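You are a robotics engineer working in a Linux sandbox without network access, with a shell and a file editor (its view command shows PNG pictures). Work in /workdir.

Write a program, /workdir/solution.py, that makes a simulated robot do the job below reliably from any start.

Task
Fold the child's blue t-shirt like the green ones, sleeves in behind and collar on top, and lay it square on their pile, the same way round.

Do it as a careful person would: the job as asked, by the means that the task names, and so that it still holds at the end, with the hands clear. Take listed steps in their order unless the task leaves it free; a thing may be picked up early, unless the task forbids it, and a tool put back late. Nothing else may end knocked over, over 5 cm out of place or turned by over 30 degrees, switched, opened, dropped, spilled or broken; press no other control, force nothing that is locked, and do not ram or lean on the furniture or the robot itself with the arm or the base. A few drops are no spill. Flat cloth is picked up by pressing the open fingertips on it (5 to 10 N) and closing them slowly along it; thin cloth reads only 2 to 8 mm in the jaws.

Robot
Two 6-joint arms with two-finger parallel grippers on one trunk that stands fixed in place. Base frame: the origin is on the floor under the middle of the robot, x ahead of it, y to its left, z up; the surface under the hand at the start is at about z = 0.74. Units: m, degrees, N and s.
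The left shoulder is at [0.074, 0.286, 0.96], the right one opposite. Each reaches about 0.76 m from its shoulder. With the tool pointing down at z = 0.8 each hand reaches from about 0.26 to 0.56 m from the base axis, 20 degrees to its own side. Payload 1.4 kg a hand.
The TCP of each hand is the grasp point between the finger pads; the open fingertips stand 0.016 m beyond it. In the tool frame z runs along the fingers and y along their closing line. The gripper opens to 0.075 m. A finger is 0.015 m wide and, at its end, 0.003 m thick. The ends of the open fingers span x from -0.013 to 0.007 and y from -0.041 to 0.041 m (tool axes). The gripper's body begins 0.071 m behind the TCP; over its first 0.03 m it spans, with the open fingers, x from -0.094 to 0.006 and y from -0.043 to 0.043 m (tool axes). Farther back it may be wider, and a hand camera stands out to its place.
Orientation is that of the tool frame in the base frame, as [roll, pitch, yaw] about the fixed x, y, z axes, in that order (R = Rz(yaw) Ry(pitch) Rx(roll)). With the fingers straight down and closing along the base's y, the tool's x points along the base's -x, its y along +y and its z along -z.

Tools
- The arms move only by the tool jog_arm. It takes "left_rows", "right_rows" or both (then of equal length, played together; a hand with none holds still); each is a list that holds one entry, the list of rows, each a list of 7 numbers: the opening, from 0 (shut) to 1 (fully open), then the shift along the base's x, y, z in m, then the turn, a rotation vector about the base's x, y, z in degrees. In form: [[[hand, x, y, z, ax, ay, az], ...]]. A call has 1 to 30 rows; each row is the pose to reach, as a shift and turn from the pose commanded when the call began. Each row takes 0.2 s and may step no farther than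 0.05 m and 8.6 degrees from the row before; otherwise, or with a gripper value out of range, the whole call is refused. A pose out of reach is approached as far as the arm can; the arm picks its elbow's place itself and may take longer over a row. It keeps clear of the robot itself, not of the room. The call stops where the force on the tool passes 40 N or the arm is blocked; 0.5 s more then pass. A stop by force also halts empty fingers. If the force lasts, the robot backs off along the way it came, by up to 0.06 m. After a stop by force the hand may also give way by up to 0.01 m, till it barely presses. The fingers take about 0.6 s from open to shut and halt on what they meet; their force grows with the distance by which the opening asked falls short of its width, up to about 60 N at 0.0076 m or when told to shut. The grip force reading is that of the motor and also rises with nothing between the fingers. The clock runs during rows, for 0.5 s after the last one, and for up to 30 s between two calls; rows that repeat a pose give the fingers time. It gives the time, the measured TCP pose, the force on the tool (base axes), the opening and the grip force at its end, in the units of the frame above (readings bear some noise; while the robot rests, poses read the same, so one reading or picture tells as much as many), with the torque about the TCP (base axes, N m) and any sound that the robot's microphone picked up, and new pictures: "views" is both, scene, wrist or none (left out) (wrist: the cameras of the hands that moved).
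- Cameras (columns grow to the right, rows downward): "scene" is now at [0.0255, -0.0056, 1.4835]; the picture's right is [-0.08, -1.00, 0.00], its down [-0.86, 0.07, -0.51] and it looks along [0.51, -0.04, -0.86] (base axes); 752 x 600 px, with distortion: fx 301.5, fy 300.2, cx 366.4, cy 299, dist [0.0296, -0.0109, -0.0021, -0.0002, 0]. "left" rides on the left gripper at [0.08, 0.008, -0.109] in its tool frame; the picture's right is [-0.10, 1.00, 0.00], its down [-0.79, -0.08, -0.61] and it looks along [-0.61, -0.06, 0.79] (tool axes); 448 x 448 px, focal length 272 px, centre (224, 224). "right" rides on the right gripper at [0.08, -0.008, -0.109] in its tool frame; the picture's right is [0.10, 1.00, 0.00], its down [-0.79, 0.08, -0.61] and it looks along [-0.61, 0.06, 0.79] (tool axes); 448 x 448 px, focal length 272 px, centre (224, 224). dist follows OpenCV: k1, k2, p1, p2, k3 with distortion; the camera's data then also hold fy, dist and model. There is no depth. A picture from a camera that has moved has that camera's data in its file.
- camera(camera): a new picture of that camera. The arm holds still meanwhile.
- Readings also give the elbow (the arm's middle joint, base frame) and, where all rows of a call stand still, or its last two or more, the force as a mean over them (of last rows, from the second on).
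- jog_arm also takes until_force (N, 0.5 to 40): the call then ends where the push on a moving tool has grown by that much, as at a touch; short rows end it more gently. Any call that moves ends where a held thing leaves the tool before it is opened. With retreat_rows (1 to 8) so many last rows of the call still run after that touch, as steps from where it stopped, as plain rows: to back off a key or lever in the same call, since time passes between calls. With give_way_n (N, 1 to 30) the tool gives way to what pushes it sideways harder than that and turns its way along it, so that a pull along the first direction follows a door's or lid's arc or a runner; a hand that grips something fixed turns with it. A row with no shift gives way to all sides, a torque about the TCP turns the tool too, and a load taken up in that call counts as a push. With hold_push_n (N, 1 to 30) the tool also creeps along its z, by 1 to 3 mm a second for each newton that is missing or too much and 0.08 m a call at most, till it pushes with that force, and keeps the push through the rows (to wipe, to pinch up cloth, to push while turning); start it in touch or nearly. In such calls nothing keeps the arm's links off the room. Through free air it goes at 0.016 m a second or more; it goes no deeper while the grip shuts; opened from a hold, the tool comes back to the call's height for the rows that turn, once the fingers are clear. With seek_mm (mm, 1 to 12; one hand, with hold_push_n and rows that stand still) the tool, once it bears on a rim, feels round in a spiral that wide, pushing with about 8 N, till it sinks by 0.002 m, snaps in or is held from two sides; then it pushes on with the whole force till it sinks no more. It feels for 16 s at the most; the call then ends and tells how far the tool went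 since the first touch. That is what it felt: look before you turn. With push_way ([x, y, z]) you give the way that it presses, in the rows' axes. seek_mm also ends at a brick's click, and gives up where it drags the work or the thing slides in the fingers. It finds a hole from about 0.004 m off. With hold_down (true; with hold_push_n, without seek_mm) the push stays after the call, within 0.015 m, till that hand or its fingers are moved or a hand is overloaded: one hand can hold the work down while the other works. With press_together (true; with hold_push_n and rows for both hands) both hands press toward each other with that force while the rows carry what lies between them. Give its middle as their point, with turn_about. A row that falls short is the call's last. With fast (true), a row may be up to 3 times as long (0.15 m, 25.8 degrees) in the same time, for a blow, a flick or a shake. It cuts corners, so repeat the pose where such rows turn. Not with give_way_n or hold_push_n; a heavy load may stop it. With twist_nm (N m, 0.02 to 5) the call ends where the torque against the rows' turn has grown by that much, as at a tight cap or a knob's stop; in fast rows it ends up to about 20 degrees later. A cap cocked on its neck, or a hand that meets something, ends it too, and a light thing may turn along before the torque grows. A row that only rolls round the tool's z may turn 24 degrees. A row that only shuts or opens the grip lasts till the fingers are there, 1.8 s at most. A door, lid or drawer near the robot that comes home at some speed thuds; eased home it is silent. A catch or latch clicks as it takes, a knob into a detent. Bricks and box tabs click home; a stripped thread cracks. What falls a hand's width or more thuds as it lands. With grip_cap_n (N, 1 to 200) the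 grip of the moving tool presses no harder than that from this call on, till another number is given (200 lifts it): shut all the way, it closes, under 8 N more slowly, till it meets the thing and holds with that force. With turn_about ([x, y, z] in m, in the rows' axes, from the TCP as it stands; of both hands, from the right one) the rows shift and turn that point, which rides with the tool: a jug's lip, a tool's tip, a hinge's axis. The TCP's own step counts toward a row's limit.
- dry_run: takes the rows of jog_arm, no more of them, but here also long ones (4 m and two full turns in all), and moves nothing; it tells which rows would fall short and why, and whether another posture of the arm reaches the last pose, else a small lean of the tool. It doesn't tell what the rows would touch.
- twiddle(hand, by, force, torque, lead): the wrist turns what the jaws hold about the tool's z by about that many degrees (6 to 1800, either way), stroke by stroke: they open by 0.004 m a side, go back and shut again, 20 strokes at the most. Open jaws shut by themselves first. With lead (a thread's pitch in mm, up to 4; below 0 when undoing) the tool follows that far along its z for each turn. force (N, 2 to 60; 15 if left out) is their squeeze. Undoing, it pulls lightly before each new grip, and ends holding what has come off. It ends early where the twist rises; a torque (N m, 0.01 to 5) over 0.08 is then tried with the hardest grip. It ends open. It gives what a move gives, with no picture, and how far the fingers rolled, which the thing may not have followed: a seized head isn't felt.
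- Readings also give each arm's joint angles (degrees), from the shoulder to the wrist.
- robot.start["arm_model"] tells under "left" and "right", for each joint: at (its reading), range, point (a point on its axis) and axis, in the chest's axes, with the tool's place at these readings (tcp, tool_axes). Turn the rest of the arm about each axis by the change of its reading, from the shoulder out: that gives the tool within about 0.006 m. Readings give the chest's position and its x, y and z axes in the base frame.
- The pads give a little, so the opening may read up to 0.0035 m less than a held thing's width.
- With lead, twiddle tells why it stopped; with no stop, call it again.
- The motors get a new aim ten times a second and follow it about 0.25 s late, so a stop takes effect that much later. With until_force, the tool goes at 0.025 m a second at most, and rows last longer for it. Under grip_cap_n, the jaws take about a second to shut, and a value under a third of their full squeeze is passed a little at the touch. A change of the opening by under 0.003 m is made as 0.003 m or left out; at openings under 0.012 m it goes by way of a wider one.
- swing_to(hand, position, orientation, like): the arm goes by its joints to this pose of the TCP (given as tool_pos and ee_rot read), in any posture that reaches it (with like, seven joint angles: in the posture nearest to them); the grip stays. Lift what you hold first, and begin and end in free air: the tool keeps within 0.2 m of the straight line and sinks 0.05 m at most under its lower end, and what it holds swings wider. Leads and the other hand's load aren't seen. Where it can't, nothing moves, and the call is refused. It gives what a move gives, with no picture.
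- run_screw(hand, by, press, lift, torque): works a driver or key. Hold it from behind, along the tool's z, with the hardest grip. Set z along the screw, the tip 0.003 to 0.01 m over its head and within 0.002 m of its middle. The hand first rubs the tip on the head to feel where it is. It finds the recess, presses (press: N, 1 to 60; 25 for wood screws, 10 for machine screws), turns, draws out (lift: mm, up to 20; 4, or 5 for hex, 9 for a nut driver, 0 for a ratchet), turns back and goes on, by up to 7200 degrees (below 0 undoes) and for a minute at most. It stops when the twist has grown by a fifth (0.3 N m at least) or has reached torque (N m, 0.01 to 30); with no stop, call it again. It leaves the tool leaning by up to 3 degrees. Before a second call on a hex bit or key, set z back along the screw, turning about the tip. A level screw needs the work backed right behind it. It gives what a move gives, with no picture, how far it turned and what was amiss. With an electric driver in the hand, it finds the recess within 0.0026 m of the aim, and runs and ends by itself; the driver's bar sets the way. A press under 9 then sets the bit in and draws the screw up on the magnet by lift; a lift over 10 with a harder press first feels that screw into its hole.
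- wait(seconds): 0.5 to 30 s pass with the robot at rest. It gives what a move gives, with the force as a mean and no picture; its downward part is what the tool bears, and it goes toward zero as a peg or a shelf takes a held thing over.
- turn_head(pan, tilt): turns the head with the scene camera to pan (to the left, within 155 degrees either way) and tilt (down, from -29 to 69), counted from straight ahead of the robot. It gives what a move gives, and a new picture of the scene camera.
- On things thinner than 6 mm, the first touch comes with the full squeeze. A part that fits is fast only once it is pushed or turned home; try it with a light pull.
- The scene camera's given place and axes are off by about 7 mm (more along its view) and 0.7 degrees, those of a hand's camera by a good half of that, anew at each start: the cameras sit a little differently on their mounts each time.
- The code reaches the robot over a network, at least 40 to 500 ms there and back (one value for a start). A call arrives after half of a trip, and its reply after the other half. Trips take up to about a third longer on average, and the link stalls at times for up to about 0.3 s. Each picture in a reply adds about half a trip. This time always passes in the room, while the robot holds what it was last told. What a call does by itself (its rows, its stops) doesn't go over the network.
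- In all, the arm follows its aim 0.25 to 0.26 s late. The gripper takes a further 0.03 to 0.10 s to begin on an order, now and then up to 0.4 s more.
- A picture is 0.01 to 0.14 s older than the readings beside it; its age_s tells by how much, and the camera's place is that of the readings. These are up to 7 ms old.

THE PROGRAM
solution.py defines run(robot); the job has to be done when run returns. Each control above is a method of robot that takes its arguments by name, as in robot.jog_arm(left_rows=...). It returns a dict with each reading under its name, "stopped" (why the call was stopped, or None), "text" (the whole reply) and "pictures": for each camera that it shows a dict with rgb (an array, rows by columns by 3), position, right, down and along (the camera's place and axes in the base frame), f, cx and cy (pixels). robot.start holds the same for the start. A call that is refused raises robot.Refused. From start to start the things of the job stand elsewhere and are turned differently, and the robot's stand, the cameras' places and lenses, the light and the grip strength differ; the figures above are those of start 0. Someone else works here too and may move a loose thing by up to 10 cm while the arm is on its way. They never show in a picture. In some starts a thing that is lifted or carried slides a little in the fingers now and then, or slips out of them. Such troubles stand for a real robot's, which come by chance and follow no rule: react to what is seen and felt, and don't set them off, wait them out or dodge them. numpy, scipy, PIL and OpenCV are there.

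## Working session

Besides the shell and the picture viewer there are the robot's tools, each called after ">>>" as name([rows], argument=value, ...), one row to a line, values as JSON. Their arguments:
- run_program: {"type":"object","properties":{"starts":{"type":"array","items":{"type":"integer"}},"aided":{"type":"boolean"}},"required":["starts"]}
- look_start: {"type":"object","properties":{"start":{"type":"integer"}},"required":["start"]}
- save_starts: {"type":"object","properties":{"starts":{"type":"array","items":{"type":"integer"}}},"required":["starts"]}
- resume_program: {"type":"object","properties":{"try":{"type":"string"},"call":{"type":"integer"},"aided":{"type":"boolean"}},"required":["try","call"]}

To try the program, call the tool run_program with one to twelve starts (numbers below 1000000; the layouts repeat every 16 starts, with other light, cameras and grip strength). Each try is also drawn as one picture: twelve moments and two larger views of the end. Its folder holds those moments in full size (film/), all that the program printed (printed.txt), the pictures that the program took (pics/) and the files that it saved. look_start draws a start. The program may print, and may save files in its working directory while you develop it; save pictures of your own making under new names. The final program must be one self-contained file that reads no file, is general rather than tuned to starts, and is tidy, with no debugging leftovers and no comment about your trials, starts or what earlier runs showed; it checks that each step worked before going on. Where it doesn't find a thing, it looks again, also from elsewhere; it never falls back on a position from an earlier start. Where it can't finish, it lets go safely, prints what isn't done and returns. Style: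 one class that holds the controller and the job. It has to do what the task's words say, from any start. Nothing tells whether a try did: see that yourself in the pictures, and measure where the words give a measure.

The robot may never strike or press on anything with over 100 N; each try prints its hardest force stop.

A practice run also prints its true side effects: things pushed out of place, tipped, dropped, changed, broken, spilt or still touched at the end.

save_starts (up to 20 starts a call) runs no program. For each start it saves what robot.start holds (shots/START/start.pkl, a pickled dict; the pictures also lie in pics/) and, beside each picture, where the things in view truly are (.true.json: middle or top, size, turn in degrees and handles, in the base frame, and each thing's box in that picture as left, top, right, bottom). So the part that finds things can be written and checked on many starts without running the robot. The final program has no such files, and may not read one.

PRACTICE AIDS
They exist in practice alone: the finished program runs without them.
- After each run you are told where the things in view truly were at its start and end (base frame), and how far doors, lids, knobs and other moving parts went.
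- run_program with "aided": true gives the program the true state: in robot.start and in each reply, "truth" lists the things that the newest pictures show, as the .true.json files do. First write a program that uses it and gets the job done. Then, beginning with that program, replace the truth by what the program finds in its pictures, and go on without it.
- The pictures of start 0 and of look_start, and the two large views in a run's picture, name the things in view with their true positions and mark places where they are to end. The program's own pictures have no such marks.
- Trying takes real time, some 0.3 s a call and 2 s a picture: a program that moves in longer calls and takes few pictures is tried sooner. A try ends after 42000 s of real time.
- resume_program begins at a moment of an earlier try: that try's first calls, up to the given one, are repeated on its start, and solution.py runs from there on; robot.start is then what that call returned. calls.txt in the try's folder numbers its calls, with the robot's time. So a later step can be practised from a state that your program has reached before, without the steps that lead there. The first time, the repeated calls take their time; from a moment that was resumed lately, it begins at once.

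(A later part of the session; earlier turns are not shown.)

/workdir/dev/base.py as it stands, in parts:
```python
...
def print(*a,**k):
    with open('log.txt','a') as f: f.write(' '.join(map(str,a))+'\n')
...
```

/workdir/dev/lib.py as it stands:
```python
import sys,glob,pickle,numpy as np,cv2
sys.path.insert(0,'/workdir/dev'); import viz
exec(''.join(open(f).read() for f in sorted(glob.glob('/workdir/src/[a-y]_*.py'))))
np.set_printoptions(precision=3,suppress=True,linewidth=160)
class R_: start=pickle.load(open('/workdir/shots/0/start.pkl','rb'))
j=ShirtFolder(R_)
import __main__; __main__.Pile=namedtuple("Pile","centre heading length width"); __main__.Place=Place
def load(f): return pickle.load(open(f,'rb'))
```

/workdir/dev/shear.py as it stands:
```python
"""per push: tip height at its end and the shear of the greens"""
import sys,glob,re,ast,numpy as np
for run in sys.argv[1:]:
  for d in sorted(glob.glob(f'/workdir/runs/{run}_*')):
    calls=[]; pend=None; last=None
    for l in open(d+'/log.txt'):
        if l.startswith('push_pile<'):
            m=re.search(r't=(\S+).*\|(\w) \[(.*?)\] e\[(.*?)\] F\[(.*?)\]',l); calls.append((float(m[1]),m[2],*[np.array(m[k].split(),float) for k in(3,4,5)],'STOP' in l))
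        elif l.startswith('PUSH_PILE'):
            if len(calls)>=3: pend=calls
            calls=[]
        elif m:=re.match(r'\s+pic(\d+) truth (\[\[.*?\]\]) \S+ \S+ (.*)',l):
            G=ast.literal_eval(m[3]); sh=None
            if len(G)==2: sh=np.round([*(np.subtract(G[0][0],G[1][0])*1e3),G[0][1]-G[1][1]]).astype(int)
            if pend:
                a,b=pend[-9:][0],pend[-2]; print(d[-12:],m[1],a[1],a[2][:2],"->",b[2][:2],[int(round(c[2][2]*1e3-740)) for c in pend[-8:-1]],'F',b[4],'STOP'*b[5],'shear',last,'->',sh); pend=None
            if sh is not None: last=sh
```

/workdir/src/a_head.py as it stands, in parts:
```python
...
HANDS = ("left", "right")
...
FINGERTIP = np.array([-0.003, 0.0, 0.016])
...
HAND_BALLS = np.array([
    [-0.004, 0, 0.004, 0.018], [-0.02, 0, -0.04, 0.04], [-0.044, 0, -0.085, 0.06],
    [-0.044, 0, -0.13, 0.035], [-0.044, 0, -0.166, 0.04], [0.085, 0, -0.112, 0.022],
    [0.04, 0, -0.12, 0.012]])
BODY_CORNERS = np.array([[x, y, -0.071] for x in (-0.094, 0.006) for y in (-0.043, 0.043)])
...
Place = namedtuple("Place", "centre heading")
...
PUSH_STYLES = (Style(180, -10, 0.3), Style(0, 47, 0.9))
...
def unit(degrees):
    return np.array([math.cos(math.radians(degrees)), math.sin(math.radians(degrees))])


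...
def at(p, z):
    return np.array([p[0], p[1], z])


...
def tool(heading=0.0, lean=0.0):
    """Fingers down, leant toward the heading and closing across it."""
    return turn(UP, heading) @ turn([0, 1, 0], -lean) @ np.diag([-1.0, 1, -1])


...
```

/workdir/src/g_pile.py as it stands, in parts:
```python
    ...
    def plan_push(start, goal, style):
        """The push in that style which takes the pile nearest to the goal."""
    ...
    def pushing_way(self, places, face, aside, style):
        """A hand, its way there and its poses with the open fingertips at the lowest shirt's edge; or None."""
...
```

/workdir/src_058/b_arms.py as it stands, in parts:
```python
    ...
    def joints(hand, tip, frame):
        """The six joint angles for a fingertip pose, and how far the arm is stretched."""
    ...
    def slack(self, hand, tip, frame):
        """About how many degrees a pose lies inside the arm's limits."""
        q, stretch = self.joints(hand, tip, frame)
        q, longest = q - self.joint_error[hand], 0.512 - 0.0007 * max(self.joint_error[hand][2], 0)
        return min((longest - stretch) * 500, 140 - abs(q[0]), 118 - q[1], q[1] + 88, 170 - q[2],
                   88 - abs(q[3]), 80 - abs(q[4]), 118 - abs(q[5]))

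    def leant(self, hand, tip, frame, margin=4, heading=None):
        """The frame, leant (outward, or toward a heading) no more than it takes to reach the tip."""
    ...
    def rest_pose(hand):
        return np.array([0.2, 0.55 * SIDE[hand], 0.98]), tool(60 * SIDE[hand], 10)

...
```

```bash
cd /workdir; python dev/pushes.py 059 | cut -c1-200; sed -i 's/if len(calls)>=3: pend=calls\[-3:\]/if len(calls)>=3: pend=calls/; s/a,b,_=pend; print(d\[-12:\],m\[1\],a\[1\],a\[2\]\[:2\],.->.,b\[2\],.e0.,a\[3\]\[2\],.e.,b\[3\],/a,b=pend[-9:][0],pend[-2]; print(d[-12:],m[1],a[1],a[2][:2],"->",b[2][:2],[int(round(c[2][2]*1e3-740)) for c in pend[-8:-1]],/' dev/shear.py; python dev/shear.py 059
```

```text
059_start220 63 ? start err [0 0 0] | plan [  54 -136   33] true [  62 -132   33] | seen err [7 2 0] res 1 r 
059_start220 65 ? start err [0 0 0] | plan [ 17 -25  -9] true [ 17 -28 -13] | seen err [-1 -3 -1] res 1 r 
059_start220 67 ? start err [0 0 0] | plan [ 24 -58  -1] true [ 29 -63  -2] | seen err [1 0 0] res 1 r 
059_start220 69 T start err [ 9 -2  0] | plan [  33 -122  -31] true [  12 -117  -39] | seen err [ 4 -4 -1] res 1 r 
059_start220 71 T start err [ 4 -4 -1] | plan [ -24 -128   -3] true [ -34 -123   -4] | seen err [ 5 -4 -1] res 0 r 
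059_start220 73 T start err [ 6 -2 -1] | plan [ 57  85 -23] true [ 60  77 -24] | seen err [ 4  1 -1] res 2 r 
059_start221 68 ? start err [0 0 0] | plan [  92 -137   51] true [  86 -138   53] | seen err [5 6 0] res 1 r 
059_start221 70 ? start err [0 0 0] | plan [ 82 -71 -25] true [ 62 -79 -31] | seen err [-1 -3 -1] res 1 r 
059_start227 58 ? start err [0 0 0] | plan [ 31 -78  22] true [ 23 -80  26] | seen err [ 6 -7  0] res 0 r 
059_start227 60 T start err [ 1 -3  5] | plan [ 112 -238  -24] true [  96 -242  -20] | seen err [-1 -5  1] res 1 r 
059_start227 62 T start err [-1 -4  1] | plan [ 12 -41   5] true [ 12 -48   6] | seen err [-1 -4  1] res 1 r 
059_start227 64 T start err [-2 -3  1] | plan [ -2  56 -13] true [ -4  49 -13] | seen err [-2 -7  5] res 1 r 
059_start230 63 T start err [ 5 -3  2] | plan [  97 -281   19] true [  68 -299   18] | seen err [13  2  2] res 1 r 
059_start230 65 T start err [13  0  2] | plan [  63 -158  -14] true [  61 -164  -11] | seen err [15  6  6] res 0 r 
059_start230 67 T start err [14  6  6] | plan [ -5  56 -13] true [ -6  44 -11] | seen err [13 -3  6] res 1 r 
059_start230 69 T start err [13 -2  6] | plan [ 1 23 -6] true [ 0  5 -3] | seen err [13 -2  7] res 1 r 
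059_start230 71 T start err [12 -2  6] | plan [ 1 18 -5] true [ 0  1 -2] | seen err [12 -3  6] res 1 r 
059_start241 76 T start err [12  2  2] | plan [-59 -22 -21] true [-49 -21 -16] | seen err [-103  -19   -1] res 0 r 
059_start241 78 T start err [-103  -25    0] | plan [ -60 -201  -41] true [  27 -291    6] | seen err [16 28  0] res 1 r 
059_start241 81 T start err [13 27 -1] | plan [-260   -1  -40] true [-253   19  -31] | seen err [21 12  8] res 1 r 
059_start241 84 T start err [21 12  8] | plan [-41   7 -10] true [-27   9   0] | seen err [21  8  7] res 1 r 
059_start241 87 T start err [20  8  8] | plan [-28   5  -7] true [-15   5   1] | seen err [20  5  9] res 1 r 
059_start241 90 T start err [20  5  8] | plan [-33   3  -7] true [-13   4   1] | seen err [16 -8 15] res 0 r 
059_start241 93 T start err [16 -7 15] | plan [-32   1  -9] true [-19   2  -6] | seen err [17 -7 17] res 1 r 
059_start241 96 T start err [17 -8 17] | plan [ 37  -5 -14] true [39 -7  8] | seen err [16 -4 14] res 0 r 
059_start241 101 T start err [16 -4 14] | plan [-37   0  -9] true [-30   2  -8] | seen err [17 -4 16] res 1 r 
059_start241 104 T start err [17 -3 15] | plan [-26   2  -7] true [-18   3  -5] | seen err [ 27  31 -89] res 1 r 
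059_start241 107 T start err [ 31  32 -90] | plan [164 -15  36] true [208 -22  29] | seen err [  5  -4 -91] res 1 r 
059_start241 110 T start err [  5  -4 -91] | plan [-78 -14  19] true [-103  -29   14] | seen err [  8  -9 -96] res 0 r 
059_start241 113 T start err [  9  -9 -96] | plan [35 17 12] true [40 20 16] | seen err [ 13  -9 -98] res 1 r 
059_start241 116 T start err [ 13  -9 -98] | plan [-12  19   6] true [0 0 0] | seen err [ 13  -9 -98] res 1 r 
059_start241 119 T start err [ 13  -9 -98] | plan [-12  19   6] true [0 0 0] | seen err [ 14  -8 -97] res 1 r 
059_start241 122 T start err [ 14  -8 -97] | plan [-12  19   6] true [0 0 0] | seen err [ 13 -10 -98] res 0 r 
059_start245 67 T start err [ 7 10 -5] | plan [106 -54  36] true [122 -55  32] | seen err [ 1 17  0] res 0 l 
059_start245 69 ? start err [0 0 0] | plan [ 132 -300   67] true [ 130 -282   72] | seen err [21  9 -3] res 1 l 
059_start257 77 T start err [16  3  2] | plan [  89 -328  -28] true [  87 -333  -31] | seen err [13 45  6] res 1 r 
059_start257 79 T start err [14 45  5] | plan [  6 -55   8] true [ 24 -49  10] | seen err [10 47  6] res 0 r 
059_start261 73 T start err [5 4 0] | plan [107 -47  31] true [108 -48  21] | seen err [ 8 12 -1] res 1 l 
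059_start261 75 ? start err [0 0 0] | plan [ -4 -25   9] true [ -6 -18   7] | seen err [-1 -2  0] res 1 l 
059_start261 77 ? start err [0 0 0] | plan [  0 -39  11] true [ -5 -35   8] | seen err [-1 -3  3] res 1 l 
059_start261 79 ? start err [0 0 0] | plan [ 142 -259   58] true [ 154 -238   64] | seen err [13  4 -3] res 1 l 
059_start273 76 T start err [14  0 -2] | plan [-95 -23 -40] true [-88 -31 -31] | seen err [14 -2  0] res 1 r 
059_start273 78 T start err [14 -2  0] | plan [-130 -184  -64] true [-131 -158  -83] | seen err [13 -3 -3] res 1 r 
059_start273 81 T start err [13 -3 -3] | plan [31  6  7] true [28  4  7] | seen err [12 -3 -4] res 1 r 
059_start273 84 T start err [12 -3 -5] | plan [-97 -57  26] true [-104  -51   18] | seen err [13 -4 -6] res 1 r 
059_start277 74 T start err [12  7 -4] | plan [121 -67  38] true [141 -66  34] | seen err [ 5 19  1] res 1 l 
059_start277 76 ? start err [0 0 0] | plan [ -1 -44   7] true [ -4 -31   7] | seen err [-1 -5  1] res 0 l 
059_start277 78 ? start err [0 0 0] | plan [ 110 -249   56] true [ 114 -226   63] | seen err [23  2 -5] res 1 l 
059_start289 80 T start err [16  4  2] | plan [-107  -32  -28] true [-90 -29 -23] | seen err [19 -1  4] res 1 r 
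059_start289 82 T start err [19 -1  4] | plan [-158 -238  -73] true [-140 -176 -103] | seen err [ 8 -6 -3] res 1 r 
059_start289 85 T start err [11 -7 -4] | plan [73  3 20] true [68 -3 23] | seen err [11 -4 -2] res 1 r 
059_start289 88 T start err [10 -5 -4] | plan [-76 -50  32] true [-74 -51  29] | seen err [  8 -11  -5] res 1 r 
059_start289 91 T start err [  7 -11  -4] | plan [-34 -20  -9] true [-36 -22 -20] | seen err [ 7 -8 -4] res 1 r 
059_start289 94 T start err [ 7 -8 -4] | plan [25  9  6] true [13  5  4] | seen err [ 7 -9 -3] res 1 r 
059_start293 97 T start err [ 4  4 -5] | plan [ -3 -54  21] true [ -8 -55  16] | seen err [ 3  1 -4] res 1 l 
059_start293 99 T start err [ 3  1 -4] | plan [-12  62  16] true [-8 57 17] | seen err [ 2  1 -2] res 1 l 
059_start293 101 T start err [ 2  1 -2] | plan [ 319 -296   50] true [ 326 -301   49] | seen err [ 8 10  0] res 1 l 
059_start220 63 r [0.314 0.08 ] -> [ 0.332 -0.134] [13, 13, 10, 12, 12, 11, 13] F [ 3.  4. -2.]  shear [ 2 -9  3] -> None
059_start220 65 r [ 0.396 -0.04 ] -> [ 0.452 -0.085] [14, 14, 11, 13, 11, 11, 12] F [-4. -3.  0.]  shear [ 2 -9  3] -> None
059_start220 67 r [ 0.408 -0.084] -> [ 0.449 -0.17 ] [12, 13, 12, 11, 12, 12, 12] F [ 0.  2. -1.]  shear [ 2 -9  3] -> None
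059_start220 69 r [ 0.471 -0.133] -> [ 0.575 -0.294] [14, 14, 12, 12, 11, 13, 13] F [0. 1. 0.]  shear [ 2 -9  3] -> [-1 -2  4]
059_start220 71 r [ 0.528 -0.258] -> [ 0.504 -0.416] [12, 12, 11, 12, 10, 13, 16] F [ 7.  1. -1.]  shear [-1 -2  4] -> [-2 -5  4]
059_start220 73 r [ 0.371 -0.627] -> [ 0.415 -0.472] [11, 13, 11, 12, 13, 12, 10] F [ 4. -5. -1.]  shear [-2 -5  4] -> [ 2 -3  0]
059_start221 68 r [0.304 0.117] -> [ 0.344 -0.134] [16, 9, 15, 11, 12, 13, 11] F [ 2.  2. -1.]  shear [2 0 3] -> None
059_start221 70 r [ 0.371 -0.035] -> [ 0.523 -0.104] [15, 12, 12, 12, 14, 11, 13] F [-11.  -5.   1.]  shear [2 0 3] -> None
059_start227 58 r [0.311 0.129] -> [ 0.315 -0.012] [12, 10, 13, 12, 12, 14, 11] F [ 0.  3. -1.]  shear [ 1 -5  3] -> None
059_start227 60 r [0.351 0.033] -> [ 0.52  -0.219] [10, 14, 14, 14, 12, 13, 12] F [-3. -1.  1.]  shear [ 1 -5  3] -> [-1 -9  2]
059_start227 62 r [ 0.458 -0.2  ] -> [ 0.466 -0.278] [13, 12, 12, 12, 12, 13, 13] F [ 6.  4. -2.]  shear [-1 -9  2] -> [  0 -11   2]
059_start227 64 r [ 0.495 -0.523] -> [ 0.46  -0.427] [10, 13, 12, 12, 11, 13, 13] F [ 7. -5. -2.]  shear [  0 -11   2] -> [-1  0  0]
059_start230 63 r [0.331 0.121] -> [ 0.4   -0.203] [16, 9, 12, 11, 17, 11, 11] F [ 1.  3. -1.]  shear [ 2 -4  2] -> [ 1 -3  3]
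059_start230 65 r [ 0.394 -0.175] -> [ 0.499 -0.356] [13, 15, 14, 14, 13, 13, 13] F [-2.  2.  2.]  shear [ 1 -3  3] -> [ -2 -11  -2]
059_start230 67 r [ 0.492 -0.607] -> [ 0.449 -0.513] [12, 10, 17, 11, 10, 11, 13] F [ 3. -4.  0.]  shear [ -2 -11  -2] -> [-4 -2 -2]
059_start230 69 r [ 0.456 -0.566] -> [ 0.443 -0.507] [12, 11, 12, 12, 12, 14, 11] F [ 9. -7. -2.]  shear [-4 -2 -2] -> [-2  0 -2]
059_start230 71 r [ 0.45  -0.561] -> [ 0.438 -0.505] [12, 11, 12, 13, 13, 11, 11] F [ 7. -6. -2.]  shear [-2  0 -2] -> [-1  1 -2]
059_start241 76 r [ 0.546 -0.283] -> [ 0.455 -0.368] [18, 13, 10, 12, 12, 12, 12] F [ 4.  0. -1.]  shear [ 5 -2  3] -> [ 3 -7  0]
059_start241 78 r [ 0.252 -0.218] -> [ 0.288 -0.512] [17, 17, 16, 14, 14, 14, 15] F [ 4.  6. 10.]  shear [ 3 -7  0] -> [  9 -28   5]
059_start241 81 r [ 0.522 -0.581] -> [ 0.212 -0.669] [14, 15, 11, 13, 11, 10, 15] F [ 5. -7. -3.]  shear [  9 -28   5] -> [ -9 -20   5]
059_start241 84 r [ 0.271 -0.659] -> [ 0.187 -0.668] [10, 13, 14, 14, 11, 11, 11] F [ 2. -3. -1.]  shear [ -9 -20   5] -> [ -9 -20   6]
059_start241 87 r [ 0.246 -0.655] -> [ 0.176 -0.66 ] [11, 13, 13, 12, 12, 12, 13] F [ 1.  0. -1.]  shear [ -9 -20   6] -> [ -8 -19   5]
059_start241 90 r [ 0.232 -0.642] -> [ 0.165 -0.652] [11, 13, 13, 13, 12, 12, 12] F [ 2. -1.  1.]  shear [ -8 -19   5] -> [ -8 -20   6]
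059_start241 93 r [ 0.224 -0.632] -> [ 0.151 -0.654] [13, 13, 13, 13, 12, 12, 11] F [-1.  1.  0.]  shear [ -8 -20   6] -> [-13 -21   6]
059_start241 96 r [-0.104 -0.542] -> [-0.024 -0.521] [11, 13, 12, 12, 13, 11, 12] F [-4. -1. -3.]  shear [-13 -21   6] -> [ -7 -20   6]
059_start241 101 r [ 0.238 -0.636] -> [ 0.163 -0.655] [10, 13, 15, 14, 11, 11, 12] F [ 1.  0. -1.]  shear [ -7 -20   6] -> [-13 -20   6]
059_start241 104 r [ 0.206 -0.646] -> [ 0.143 -0.656] [14, 14, 13, 12, 12, 11, 11] F [ 4. -4. -2.]  shear [-13 -20   6] -> [-17 -22   6]
059_start241 107 r [-0.097 -0.548] -> [ 0.122 -0.641] [13, 13, 11, 11, 14, 12, 11] F [-1.  2.  2.]  shear [-17 -22   6] -> [  2 -22   9]
059_start241 110 r [ 0.356 -0.562] -> [ 0.225 -0.55 ] [12, 12, 13, 11, 11, 13, 13] F [ 4. -1. -1.]  shear [  2 -22   9] -> [  8 -23   9]
059_start241 113 r [ 0.012 -0.741] -> [ 0.097 -0.731] [13, 12, 12, 14, 12, 13, 10] F [1. 8. 1.]  shear [  8 -23   9] -> [  9 -18  10]
059_start241 116 r [ 0.289 -0.741] -> [ 0.265 -0.681] [14, 14, 8, 16, 14, 8, 13] F [  7. -12.  -3.]  shear [  9 -18  10] -> [  9 -18  10]
059_start241 119 r [ 0.291 -0.737] -> [ 0.269 -0.676] [18, 13, 9, 12, 15, 11, 13] F [  6. -13.  -3.]  shear [  9 -18  10] -> [  9 -18  10]
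059_start241 122 r [ 0.297 -0.734] -> [ 0.273 -0.672] [20, 12, 16, 10, 17, 9, 14] F [  5. -10.  -1.]  shear [  9 -18  10] -> [  9 -18  10]
059_start245 67 l [0.278 0.373] -> [0.416 0.222] [14, 14, 14, 15, 15, 15, 16] F [-4.  3.  6.]  shear [-4 -5  3] -> None
059_start245 69 l [0.516 0.388] -> [ 0.574 -0.032] [13, 9, 19, 21, 22, 23, 25] F [-9.  7.  6.]  shear [-4 -5  3] -> None
059_start257 77 r [ 0.356 -0.236] -> [ 0.522 -0.593] [15, 17, 18, 18, 19, 21, 23] F [-2.  0.  4.]  shear [2 1 2] -> [  8 -43  -2]
059_start257 79 r [ 0.46 -0.52] -> [ 0.464 -0.616] [16, 14, 15, 15, 15, 15, 15] F [-1.  2.  3.]  shear [  8 -43  -2] -> [ 15 -43  -1]
059_start261 73 l [0.278 0.363] -> [0.407 0.228] [13, 13, 12, 10, 12, 12, 12] F [-2.  2.  2.]  shear [-6 -7  3] -> None
059_start261 75 l [0.526 0.411] -> [0.493 0.35 ] [14, 10, 11, 12, 12, 11, 12] F [ 2.  2. -3.]  shear [-6 -7  3] -> None
059_start261 77 l [0.501 0.387] -> [0.475 0.307] [12, 12, 12, 11, 13, 12, 12] F [ 3.  3. -2.]  shear [-6 -7  3] -> None
059_start261 79 l [0.487 0.342] -> [ 0.58  -0.038] [11, 18, 19, 22, 24, 26, 26] F [-9.  8.  7.]  shear [-6 -7  3] -> None
059_start273 76 r [ 0.59  -0.323] -> [ 0.454 -0.451] [15, 12, 14, 11, 16, 10, 12] F [-11.   4.   0.]  shear [2 2 2] -> [ 1 -6 -1]
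059_start273 78 r [ 0.398 -0.263] -> [ 0.335 -0.589] [11, 17, 11, 12, 14, 13, 10] F [-3.  3.  1.]  shear [ 1 -6 -1] -> [-8 -1  0]
059_start273 81 r [ 0.084 -0.619] -> [ 0.156 -0.622] [16, 13, 12, 11, 12, 12, 11] F [-2.  0. -1.]  shear [-8 -1  0] -> [-4 -1  2]
059_start273 84 r [ 0.363 -0.47 ] -> [ 0.19  -0.504] [12, 13, 11, 12, 13, 10, 11] F [ 1. -1.  0.]  shear [-4 -1  2] -> [-1  6  3]
059_start277 74 l [0.304 0.375] -> [0.454 0.207] [14, 15, 15, 16, 16, 17, 17] F [-4.  2.  4.]  shear [-2 -5  3] -> None
059_start277 76 l [0.557 0.378] -> [0.539 0.299] [9, 11, 10, 11, 11, 11, 12] F [ 4.  2. -2.]  shear [-2 -5  3] -> None
059_start277 78 l [0.534 0.337] -> [ 0.593 -0.022] [9, 11, 12, 11, 20, 22, 25] F [-8.  7.  6.]  shear [-2 -5  3] -> None
059_start289 80 r [ 0.582 -0.288] -> [ 0.444 -0.397] [18, 13, 12, 8, 14, 13, 14] F [3. 1. 0.]  shear [ 5 -2  3] -> [ 1 -5  1]
059_start289 82 r [ 0.378 -0.216] -> [ 0.301 -0.604] [17, 12, 13, 12, 12, 12, 12] F [0. 1. 0.]  shear [ 1 -5  1] -> [-1 -1  2]
059_start289 85 r [ 0.046 -0.564] -> [ 0.167 -0.605] [17, 13, 11, 12, 13, 12, 12] F [-2. -2. -1.]  shear [-1 -1  2] -> [-4 -3  2]
059_start289 88 r [ 0.377 -0.454] -> [ 0.215 -0.477] [16, 16, 16, 15, 15, 15, 16] F [ 4. -3. -2.]  shear [-4 -3  2] -> [-3  3  3]
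059_start289 91 r [ 0.32  -0.554] -> [ 0.264 -0.611] [17, 14, 11, 12, 13, 11, 12] F [0. 2. 1.]  shear [-3  3  3] -> [-4 -1  3]
059_start289 94 r [ 0.031 -0.698] -> [ 0.095 -0.685] [16, 15, 13, 11, 11, 10, 11] F [-1.  0. -1.]  shear [-4 -1  3] -> [-2  1  3]
059_start293 97 l [0.356 0.392] -> [0.3   0.292] [16, 14, 12, 12, 11, 13, 12] F [2. 2. 0.]  shear [ 5 -3  3] -> None
059_start293 99 l [0.411 0.051] -> [0.425 0.162] [9, 12, 12, 12, 13, 12, 14] F [ 6. -4. -3.]  shear [ 5 -3  3] -> [ 7 -2  4]
059_start293 101 l [0.277 0.363] -> [ 0.573 -0.051] [16, 16, 17, 17, 20, 21, 23] F [-3.  2.  4.]  shear [ 7 -2  4] -> None
```

```bash
cd /workdir; grep -B12 'pic77' runs/059_start257/log.txt | cut -c1-200; tail -60 runs/059_start257/calls.txt | head -20 | cut -c1-400; grep -B12 'pic69' runs/059_start245/log.txt | cut -c1-200; sed -n 1,30p dev/mk2.py; ls dev
```

```text
push_pile<g t=519.8 w=2191 |r [ 0.33  -0.287  0.897] e[ 0 -1  1] F[-4  0 -2] w75.0
push_pile<g t=521.8 w=2192 |r [ 0.356 -0.236  0.824] e[ 1 -1  2] F[ 0 -1  2] w75.0
push_pile<g t=527.3 w=2215 |r [ 0.373 -0.263  0.755] e[-2  1  1] F[-3  0  1] w75.0
push_pile<g t=530.6 w=2270 |r [ 0.408 -0.309  0.757] e[0 4 6] F[-3  2  4] w75.0
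push_pile<g t=534.0 w=2324 |r [ 0.44  -0.36   0.758] e[ 1  4 12] F[-3  4  7] w75.0
push_pile<g t=537.4 w=2377 |r [ 0.468 -0.411  0.758] e[ 3  6 16] F[-3  4  8] w75.0
push_pile<g t=540.7 w=2426 |r [ 0.491 -0.466  0.759] e[ 5  6 17] F[0 4 7] w75.0
push_pile<g t=544.1 w=2468 |r [ 0.508 -0.523  0.761] e[ 6  6 19] F[-6  7  7] w74.9
push_pile<g t=547.4 w=2511 |r [ 0.522 -0.593  0.763] e[ 8 -6 21] F[-2  0  4] w75.0
push_pile<g t=549.4 w=2527 |r [ 0.509 -0.558  0.838] e[-2 -2 -4] F[ 0  0 -1] w75.0
PUSH_PILE [Place(centre=([ 0.521, -0.696]), heading=28.08)] Place(centre=([ 0.501, -0.688]), heading=5.979)
rest<sight_pile t=554.5 w=2531 |r [ 0.2   -0.551  0.979] e[ 0 -1 -1] F[ 0 -3  1] w75.0
   pic77 truth [[0.545, -0.62, 0.786], [0.527, -0.73, 0.785], [0.527, -0.684, 0.788], [0.513, -0.707, 0.796], [0.603, -0.69, 0.781]] 0.32 0.83 [([0.483, -0.696], 1.0), ([0.475, -0.653], 3.0)]
204 453.1 s camera
205 453.6 s camera
206 454.2 s camera
207 458.4 s jog_arm
208 458.7 s camera
209 463.1 s jog_arm
210 466.6 s jog_arm
211 466.9 s camera
212 473.9 s jog_arm
213 475.4 s jog_arm
214 478.2 s jog_arm
215 478.6 s camera
216 479.1 s camera
217 484.8 s jog_arm
218 485.1 s camera
219 488.6 s jog_arm
220 493.4 s jog_arm
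221 504.5 s jog_arm
222 504.8 s camera
223 506.7 s turn_head
push_pile<g t=454.0 w=2032 |l [0.503 0.395 0.877] e[ 0  1 -1] F[1 1 3] w74.5
push_pile<g t=457.5 w=2034 |l [0.516 0.388 0.824] e[0 0 2] F[-9 -3  0] w74.5
push_pile<g t=463.0 w=2045 |l [0.512 0.355 0.753] e[ 1  1 -1] F[1 0 0] w74.5
push_pile<g t=466.9 w=2090 |l [0.485 0.293 0.749] e[-3  4 -4] F[-2  0  0] w74.5
push_pile<g t=470.8 w=2140 |l [0.479 0.225 0.759] e[2 3 3] F[2 2 1] w74.5
push_pile<g t=474.7 w=2197 |l [0.49  0.154 0.761] e[10  1  9] F[-3  3  5] w74.5
push_pile<g t=478.8 w=2266 |l [0.509 0.086 0.762] e[14  1 19] F[-1  3  5] w74.4
push_pile<g t=482.7 w=2329 |l [0.536 0.023 0.763] e[13  1 21] F[-6  6  6] w74.4
push_pile<g t=486.6 w=2394 |l [ 0.574 -0.032  0.765] e[11  1 23] F[-9  7  6] w74.5
push_pile<g t=488.7 w=2414 |l [ 0.537 -0.017  0.837] e[-1  2 -5] F[ 1  0 -1] w74.5
PUSH_PILE [Place(centre=([ 0.669, -0.05 ]), heading=74.213)] Place(centre=([ 0.669, -0.05 ]), heading=60.213)
rest<sight_pile t=493.0 w=2416 |l [0.199 0.549 0.98 ] e[-1 -1  0] F[-2 -3 -3] w74.5
   pic69 truth [[0.681, 0.015, 0.785], [0.713, -0.017, 0.786], [0.69, -0.077, 0.786], [0.668, -0.069, 0.792], [0.715, 0.061, 0.783]] 0.28 0.821 []
"""mk2.py EXPERIMENT [TRY CALL]: builds solution.py from src + devtools + experiment"""
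import sys,glob,pickle,os,numpy as np
src=''.join(open(f).read() for f in sorted(glob.glob('/workdir/src/[a-y]_*.py'))); head=''
if len(sys.argv)>2:
    tr,call=sys.argv[2:4]; D=f'/workdir/runs/{tr}/'
    t=[float(l.split()[1]) for l in open(D+'calls.txt') if l.split()[0]==call][0]
    if os.path.exists(D+'state.pkl'):
        S=[]; f=open(D+'state.pkl','rb')
        while f.peek(1): S.append(pickle.load(f))
        ts=max(s[0] for s in S if s[0]<=t+0.06); d=[s for s in S if s[0]==ts][-1][1]
    else:
        st=min((eval(l) for l in open(D+'state.txt')),key=lambda s:abs(s['t']-t)); ts=st['t']
        d=dict(aim={h:tuple(map(np.array,v)) for h,v in st['cmd'].items()},opening=st['open'],camera_error=np.array(st['fix']),tip_offset={h:np.array(v) for h,v in st['off'].items()})
    print('resume',t,ts); head=f'STATE={pickle.dumps(d).hex()!r}\n'
open('/workdir/solution.py','w').write(head+src+open('/workdir/dev/devtools.py').read()+open('/workdir/dev/'+sys.argv[1]).read())
_e.py
after.py
base.py
big.py
brief.sh
cal1.py
cal2.py
cal3.py
cal4.py
cal5.py
cal6.py
cal7.py
cal8.py
cal9.py
chk.py
chk2.py
chk3.py
chk4.py
chk5.py
chk6.py
chk7.py
contact.py
devtools.py
drift.py
e1.py
e10.py
e11.py
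e12.py
e13.py
e14.py
e15.py
e16.py
e2.py
e3.py
e4.py
e5.py
e6.py
e7.py
e8.py
e9.py
ed.py
end.py
f1.py
f2.py
f3.py
f4.py
f5.py
f6.py
f7.py
f8.py
fit1.py
fl.py
flat.py
flat2.py
flatparts.py
follow.py
g0.py
g1.py
g2.py
g3.py
hangs.py
hdr.py
heads.py
kin.py
laid.py
lanes.py
len.py
lib.py
mis.py
mk.py
mk2.py
mock.py
neat.py
off.py
ov.py
parts.py
pf.py
pile4.py
pile5.py
pile6.py
pile7.py
pileset.py
pm.py
pr.py
pr2.py
pr3.py
pushes.py
pushes2.py
routes.py
seq.sh
sh.py
shear.py
size.py
sleeve.py
slide.py
states.py
strip.py
strips.py
swap.py
t1.py
t2.py
tab.py
tr.py
tuck.py
tuck2.py
turns.py
u1.py
u2.py
u3.py
u4.py
u5.py
u6.py
u7.py
u8.py
u9.py
u9f.py
v1.py
v2.py
v3.py
v4.py
viz.py
vp.py
vp2.py
w1.py
w1gen.py
w2.py
w2.sh
w3.py
w_exp.py
x1.py
y1.py
y2.py
```

```bash
cd /workdir; cat > tmp/t.py <<'E'
exec(open('/workdir/dev/lib.py').read())
for h in HANDS: j.aim[h]=j.rest_pose(h)
def show(start,goal,style):
    push=j.plan_push(start,goal,style); r=j.pushing_way(*push); print('face',push.face,push.aside,push.places[-1])
    if not r: print('none'); return
    hand,over,poses=r
    for (tip,f),p in zip(poses[1:],push.places):
        inward=p.heading+90*push.face; print(hand,tip,'lead',round(np.degrees(np.arcsin(f[:2,2]@unit(inward)))),j.joints(hand,tip,f)[0].round())
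show(Place(np.array([0.412,-0.36]),34.),Place(np.array([0.501,-0.688]),6.),PUSH_STYLES[0])
for s in PUSH_STYLES: show(Place(np.array([0.537,0.25]),-7.),Place(np.array([0.669,-0.05]),74.),s)
E
python tmp/t.py; grep -h ^CAL runs/059_start{257,245,261,277,293}/log.txt runs/058_start209/log.txt
```

```text
face 3 0.02529941417877406 Place(centre=array([ 0.501, -0.688]), heading=np.float64(6.3623774120117105))
none
face 3 -0.038273703324489004 Place(centre=array([ 0.669, -0.05 ]), heading=np.float64(60.0))
none
face 3 -0.038273703324489004 Place(centre=array([ 0.669, -0.05 ]), heading=np.float64(60.0))
none
CAL [13.344 -1.427 -0.584  1.688  9.     8.639] {'left': ([ 1.392, -0.058,  0.498,  1.562,  0.827, -2.95 ]), 'right': ([ 1.044, -0.065, -0.028, -0.99 ,  0.09 , -4.568])}
CAL [ 5.678 -0.189 -5.352 -1.948 -4.055 -4.501] {'left': ([ 0.531,  0.295, -0.326,  1.204,  0.307,  2.421]), 'right': ([ 0.375, -0.062,  0.073, -0.301, -0.007, -1.48 ])}
CAL [-0.695  4.392 -7.602  3.963  7.922  6.464] {'left': ([ 0.128,  0.25 , -0.419,  0.55 ,  0.034,  1.87 ]), 'right': ([-0.213,  0.096, -0.105,  0.328,  0.421, -0.974])}
CAL [  4.925   7.977 -18.338   7.558  -5.678   1.126] {'left': ([ 0.408,  0.355, -0.565,  0.842, -0.105,  1.801]), 'right': ([ 0.045,  0.025, -0.076, -0.201,  0.33 , -0.987])}
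CAL [ 1.891  1.708 -4.145 -2.866 20.811  7.213] {'left': ([ 0.275,  0.465, -0.697,  1.093, -0.163,  2.416]), 'right': ([ 0.048,  0.042, -0.061,  0.095, -0.199, -0.849])}
CAL [11.246 -1.375  2.134 -1.236  1.816  5.657] {'left': ([ 1.376,  0.003,  0.375,  1.526,  0.629, -3.29 ]), 'right': ([ 0.918, -0.129,  0.089, -1.061,  0.122, -3.812])}
```

View /workdir/runs/059_start245/film.png

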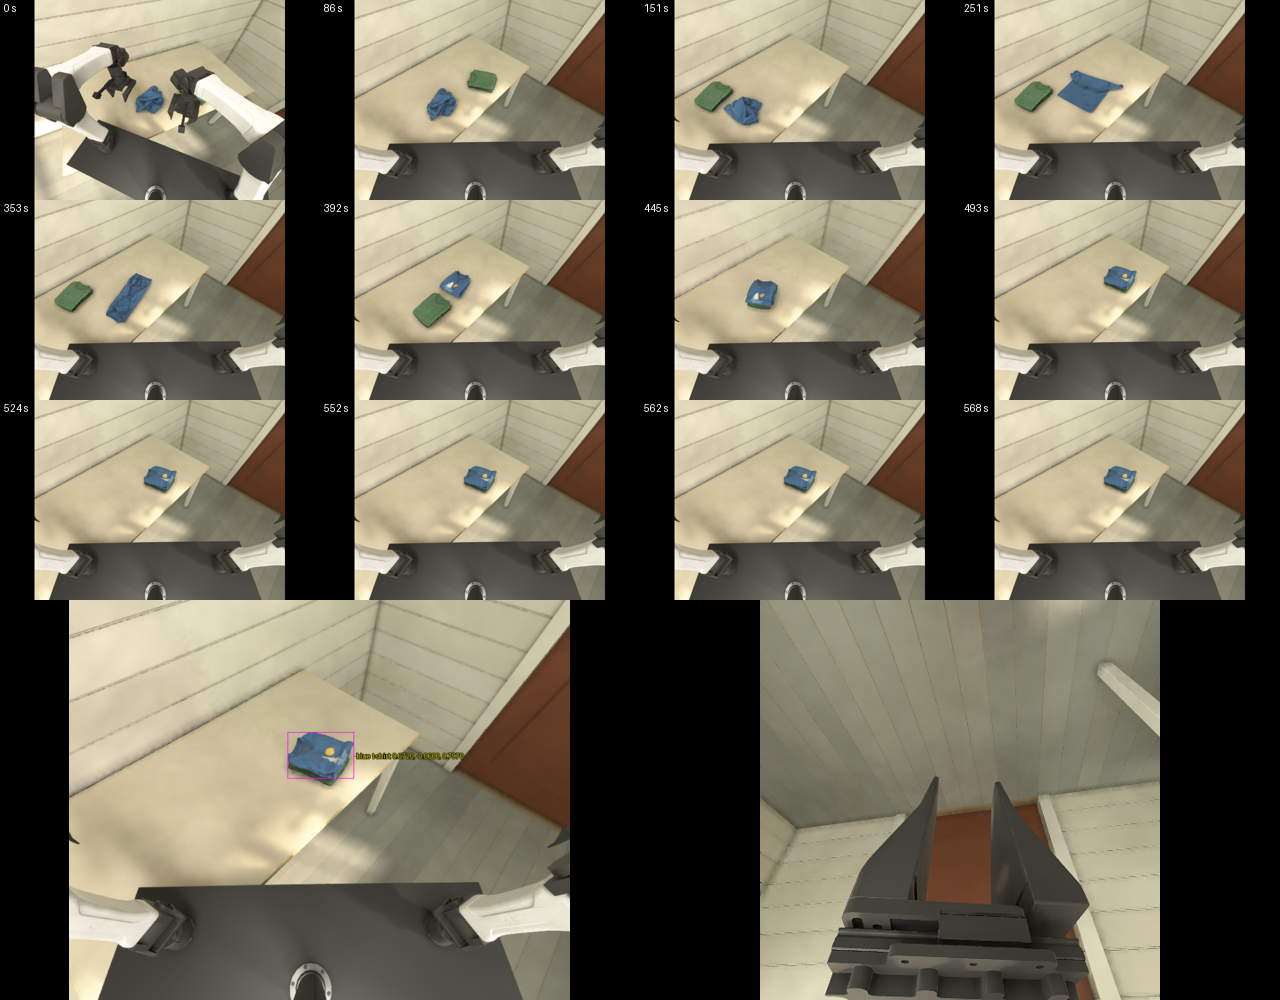

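```bash
cd /workdir; cat > tmp/t.py <<'E'
exec(open('/workdir/dev/lib.py').read())
def show(hand,tips,h0,h1,style):
    for t,h in zip(tips,np.linspace(h0,h1,7)):
        inward=h+270; tip=at(t,0.752); f=j.leant(hand,tip,tool(inward+style.facing,style.lean),2,inward+style.facing)
        low=(HAND_BALLS[:,:3]-FINGERTIP)@f[2]-HAND_BALLS[:,3]; 
        print(hand,tip,'lead',round(np.degrees(np.arcsin(f[:2,2]@unit(inward)))),j.joints(hand,tip,f)[0].round(),round(j.slack(hand,tip,f)),low, ((BODY_CORNERS-FINGERTIP)@f[2]).min())
for s in PUSH_STYLES:
  print(s); show('right',[(0.373,-0.263),(0.408,-0.309),(0.44,-0.36),(0.468,-0.411),(0.491,-0.466),(0.508,-0.523),(0.522,-0.593)],33,6,s)
for s in PUSH_STYLES:
  print(s); show('left',[(.512,.355),(.485,.293),(.479,.225),(.48,.154),(.495,.086),(.523,.023),(.563,-.032)],-7,60,s)
E
python tmp/t.py
```

```text
Style(facing=180, lean=-10, cost=0.3)
right [ 0.373 -0.263  0.752] lead 10 [  20.   26.  131.   21.  -10. -104.] 14 [-0.006  0.012  0.032  0.102  0.132  0.119  0.129] 0.06987629034437143
right [ 0.408 -0.309  0.752] lead 10 [  10.   29.  124.   24.   -9. -109.] 9 [-0.006  0.012  0.032  0.102  0.132  0.119  0.129] 0.06987629034437143
right [ 0.44  -0.36   0.752] lead 10 [   1.   34.  115.   27.   -9. -113.] 5 [-0.006  0.012  0.032  0.102  0.132  0.119  0.129] 0.06987629034437143
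right [ 0.468 -0.411  0.752] lead 12 [  -6.   40.  106.   29.  -11. -116.] 2 [-0.006  0.011  0.03   0.099  0.129  0.121  0.13 ] 0.06617887739942498
right [ 0.491 -0.466  0.752] lead 20 [ -10.   45.   99.   27.  -18. -116.] 2 [-0.007  0.007  0.021  0.088  0.117  0.128  0.131] 0.05062942496573817
right [ 0.508 -0.523  0.752] lead 38 [ -11.   53.   96.   15.  -35. -116.] 2 [-0.009 -0.006 -0.006  0.055  0.078  0.133  0.122] 0.012531741309149878
right [ 0.522 -0.593  0.752] lead 32 [ -20.   59.   78.   28.  -28. -120.] -2 [-0.008 -0.002  0.004  0.067  0.093  0.133  0.126] 0.025557531320387395
Style(facing=0, lean=47, cost=0.9)
right [ 0.373 -0.263  0.752] lead 47 [ 26.  28. 134.  11. -47.  80.] 33 [-0.009  0.011  0.039  0.095  0.114  0.001  0.049] 0.05275167401086483
right [ 0.408 -0.309  0.752] lead 47 [ 16.  30. 130.   6. -45.  72.] 35 [-0.009  0.011  0.039  0.095  0.114  0.001  0.049] 0.05275167401086483
right [ 0.44  -0.36   0.752] lead 47 [  6.  34. 124.   4. -44.  65.] 36 [-0.009  0.011  0.039  0.095  0.114  0.001  0.049] 0.05275167401086483
right [ 0.468 -0.411  0.752] lead 47 [ -2.  38. 115.   5. -43.  60.] 37 [-0.009  0.011  0.039  0.095  0.114  0.001  0.049] 0.05275167401086483
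right [ 0.491 -0.466  0.752] lead 47 [ -9.  43. 106.   8. -42.  57.] 38 [-0.009  0.011  0.039  0.095  0.114  0.001  0.049] 0.05275167401086483
right [ 0.508 -0.523  0.752] lead 47 [-16.  49.  94.  12. -41.  54.] 39 [-0.009  0.011  0.039  0.095  0.114  0.001  0.049] 0.05275167401086483
right [ 0.522 -0.593  0.752] lead 47 [-23.  57.  79.  17. -40.  51.] 38 [-0.009  0.011  0.039  0.095  0.114  0.001  0.049] 0.05275167401086483
Style(facing=180, lean=-10, cost=0.3)
left [0.512 0.355 0.752] lead 10 [ 15.  60.  66.  58.  -9. -67.] 24 [-0.006  0.012  0.032  0.102  0.132  0.119  0.129] 0.06987629034437143
left [0.485 0.293 0.752] lead 10 [  9.  48.  89.  44. -10. -85.] 33 [-0.006  0.012  0.032  0.102  0.132  0.119  0.129] 0.06987629034437143
left [0.479 0.225 0.752] lead 10 [  -1.   43.  100.   35.  -10. -106.] 12 [-0.006  0.012  0.032  0.102  0.132  0.119  0.129] 0.06987629034437143
left [0.48  0.154 0.752] lead 34 [  -4.   41.  118.    2.  -29. -125.] -7 [-0.009 -0.003  0.001  0.063  0.088  0.133  0.125] 0.02123971459645065
left [0.495 0.086 0.752] lead 24 [ -19.   41.  111.    8.  -13. -149.] -31 [-0.007  0.004  0.016  0.082  0.11   0.131  0.13 ] 0.042465420295008445
left [0.523 0.023 0.752] lead 20 [ -29.   48.   93.   18.   -4. -168.] -50 [-0.007  0.007  0.021  0.088  0.117  0.128  0.131] 0.05062942496573817
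left [ 0.563 -0.032  0.752] lead 18 [-34.  62.  65.  35.   1. 176.] -58 [-0.007  0.008  0.023  0.091  0.12   0.127  0.131] 0.054621370429558135
Style(facing=0, lean=47, cost=0.9)
left [0.512 0.355 0.752] lead 33 [ 15.  62.  60.  70. -30. 115.] 3 [-0.007  0.016  0.047  0.11   0.135  0.037  0.079] 0.06806258809611664
left [0.485 0.293 0.752] lead 47 [ 13.  53.  84.  52. -46. 103.] 15 [-0.009  0.011  0.039  0.095  0.114  0.001  0.049] 0.05275167401086482
left [0.479 0.225 0.752] lead 47 [  4.  42. 106.  20. -46.  73.] 34 [-0.009  0.011  0.039  0.095  0.114  0.001  0.049] 0.05275167401086483
left [0.48  0.154 0.752] lead 47 [ -8.  38. 118.  -7. -37.  45.] 43 [-0.009  0.011  0.039  0.095  0.114  0.001  0.049] 0.05275167401086483
left [0.495 0.086 0.752] lead 47 [-19.  40. 116. -18. -23.  24.] 54 [-0.009  0.011  0.039  0.095  0.114  0.001  0.049] 0.05275167401086482
left [0.523 0.023 0.752] lead 47 [-28.  46. 104. -17.  -9.   9.] 66 [-0.009  0.011  0.039  0.095  0.114  0.001  0.049] 0.05275167401086483
left [ 0.563 -0.032  0.752] lead 47 [-34.  56.  84.  -7.   3.  -3.] 44 [-0.009  0.011  0.039  0.095  0.114  0.001  0.049] 0.05275167401086483
```

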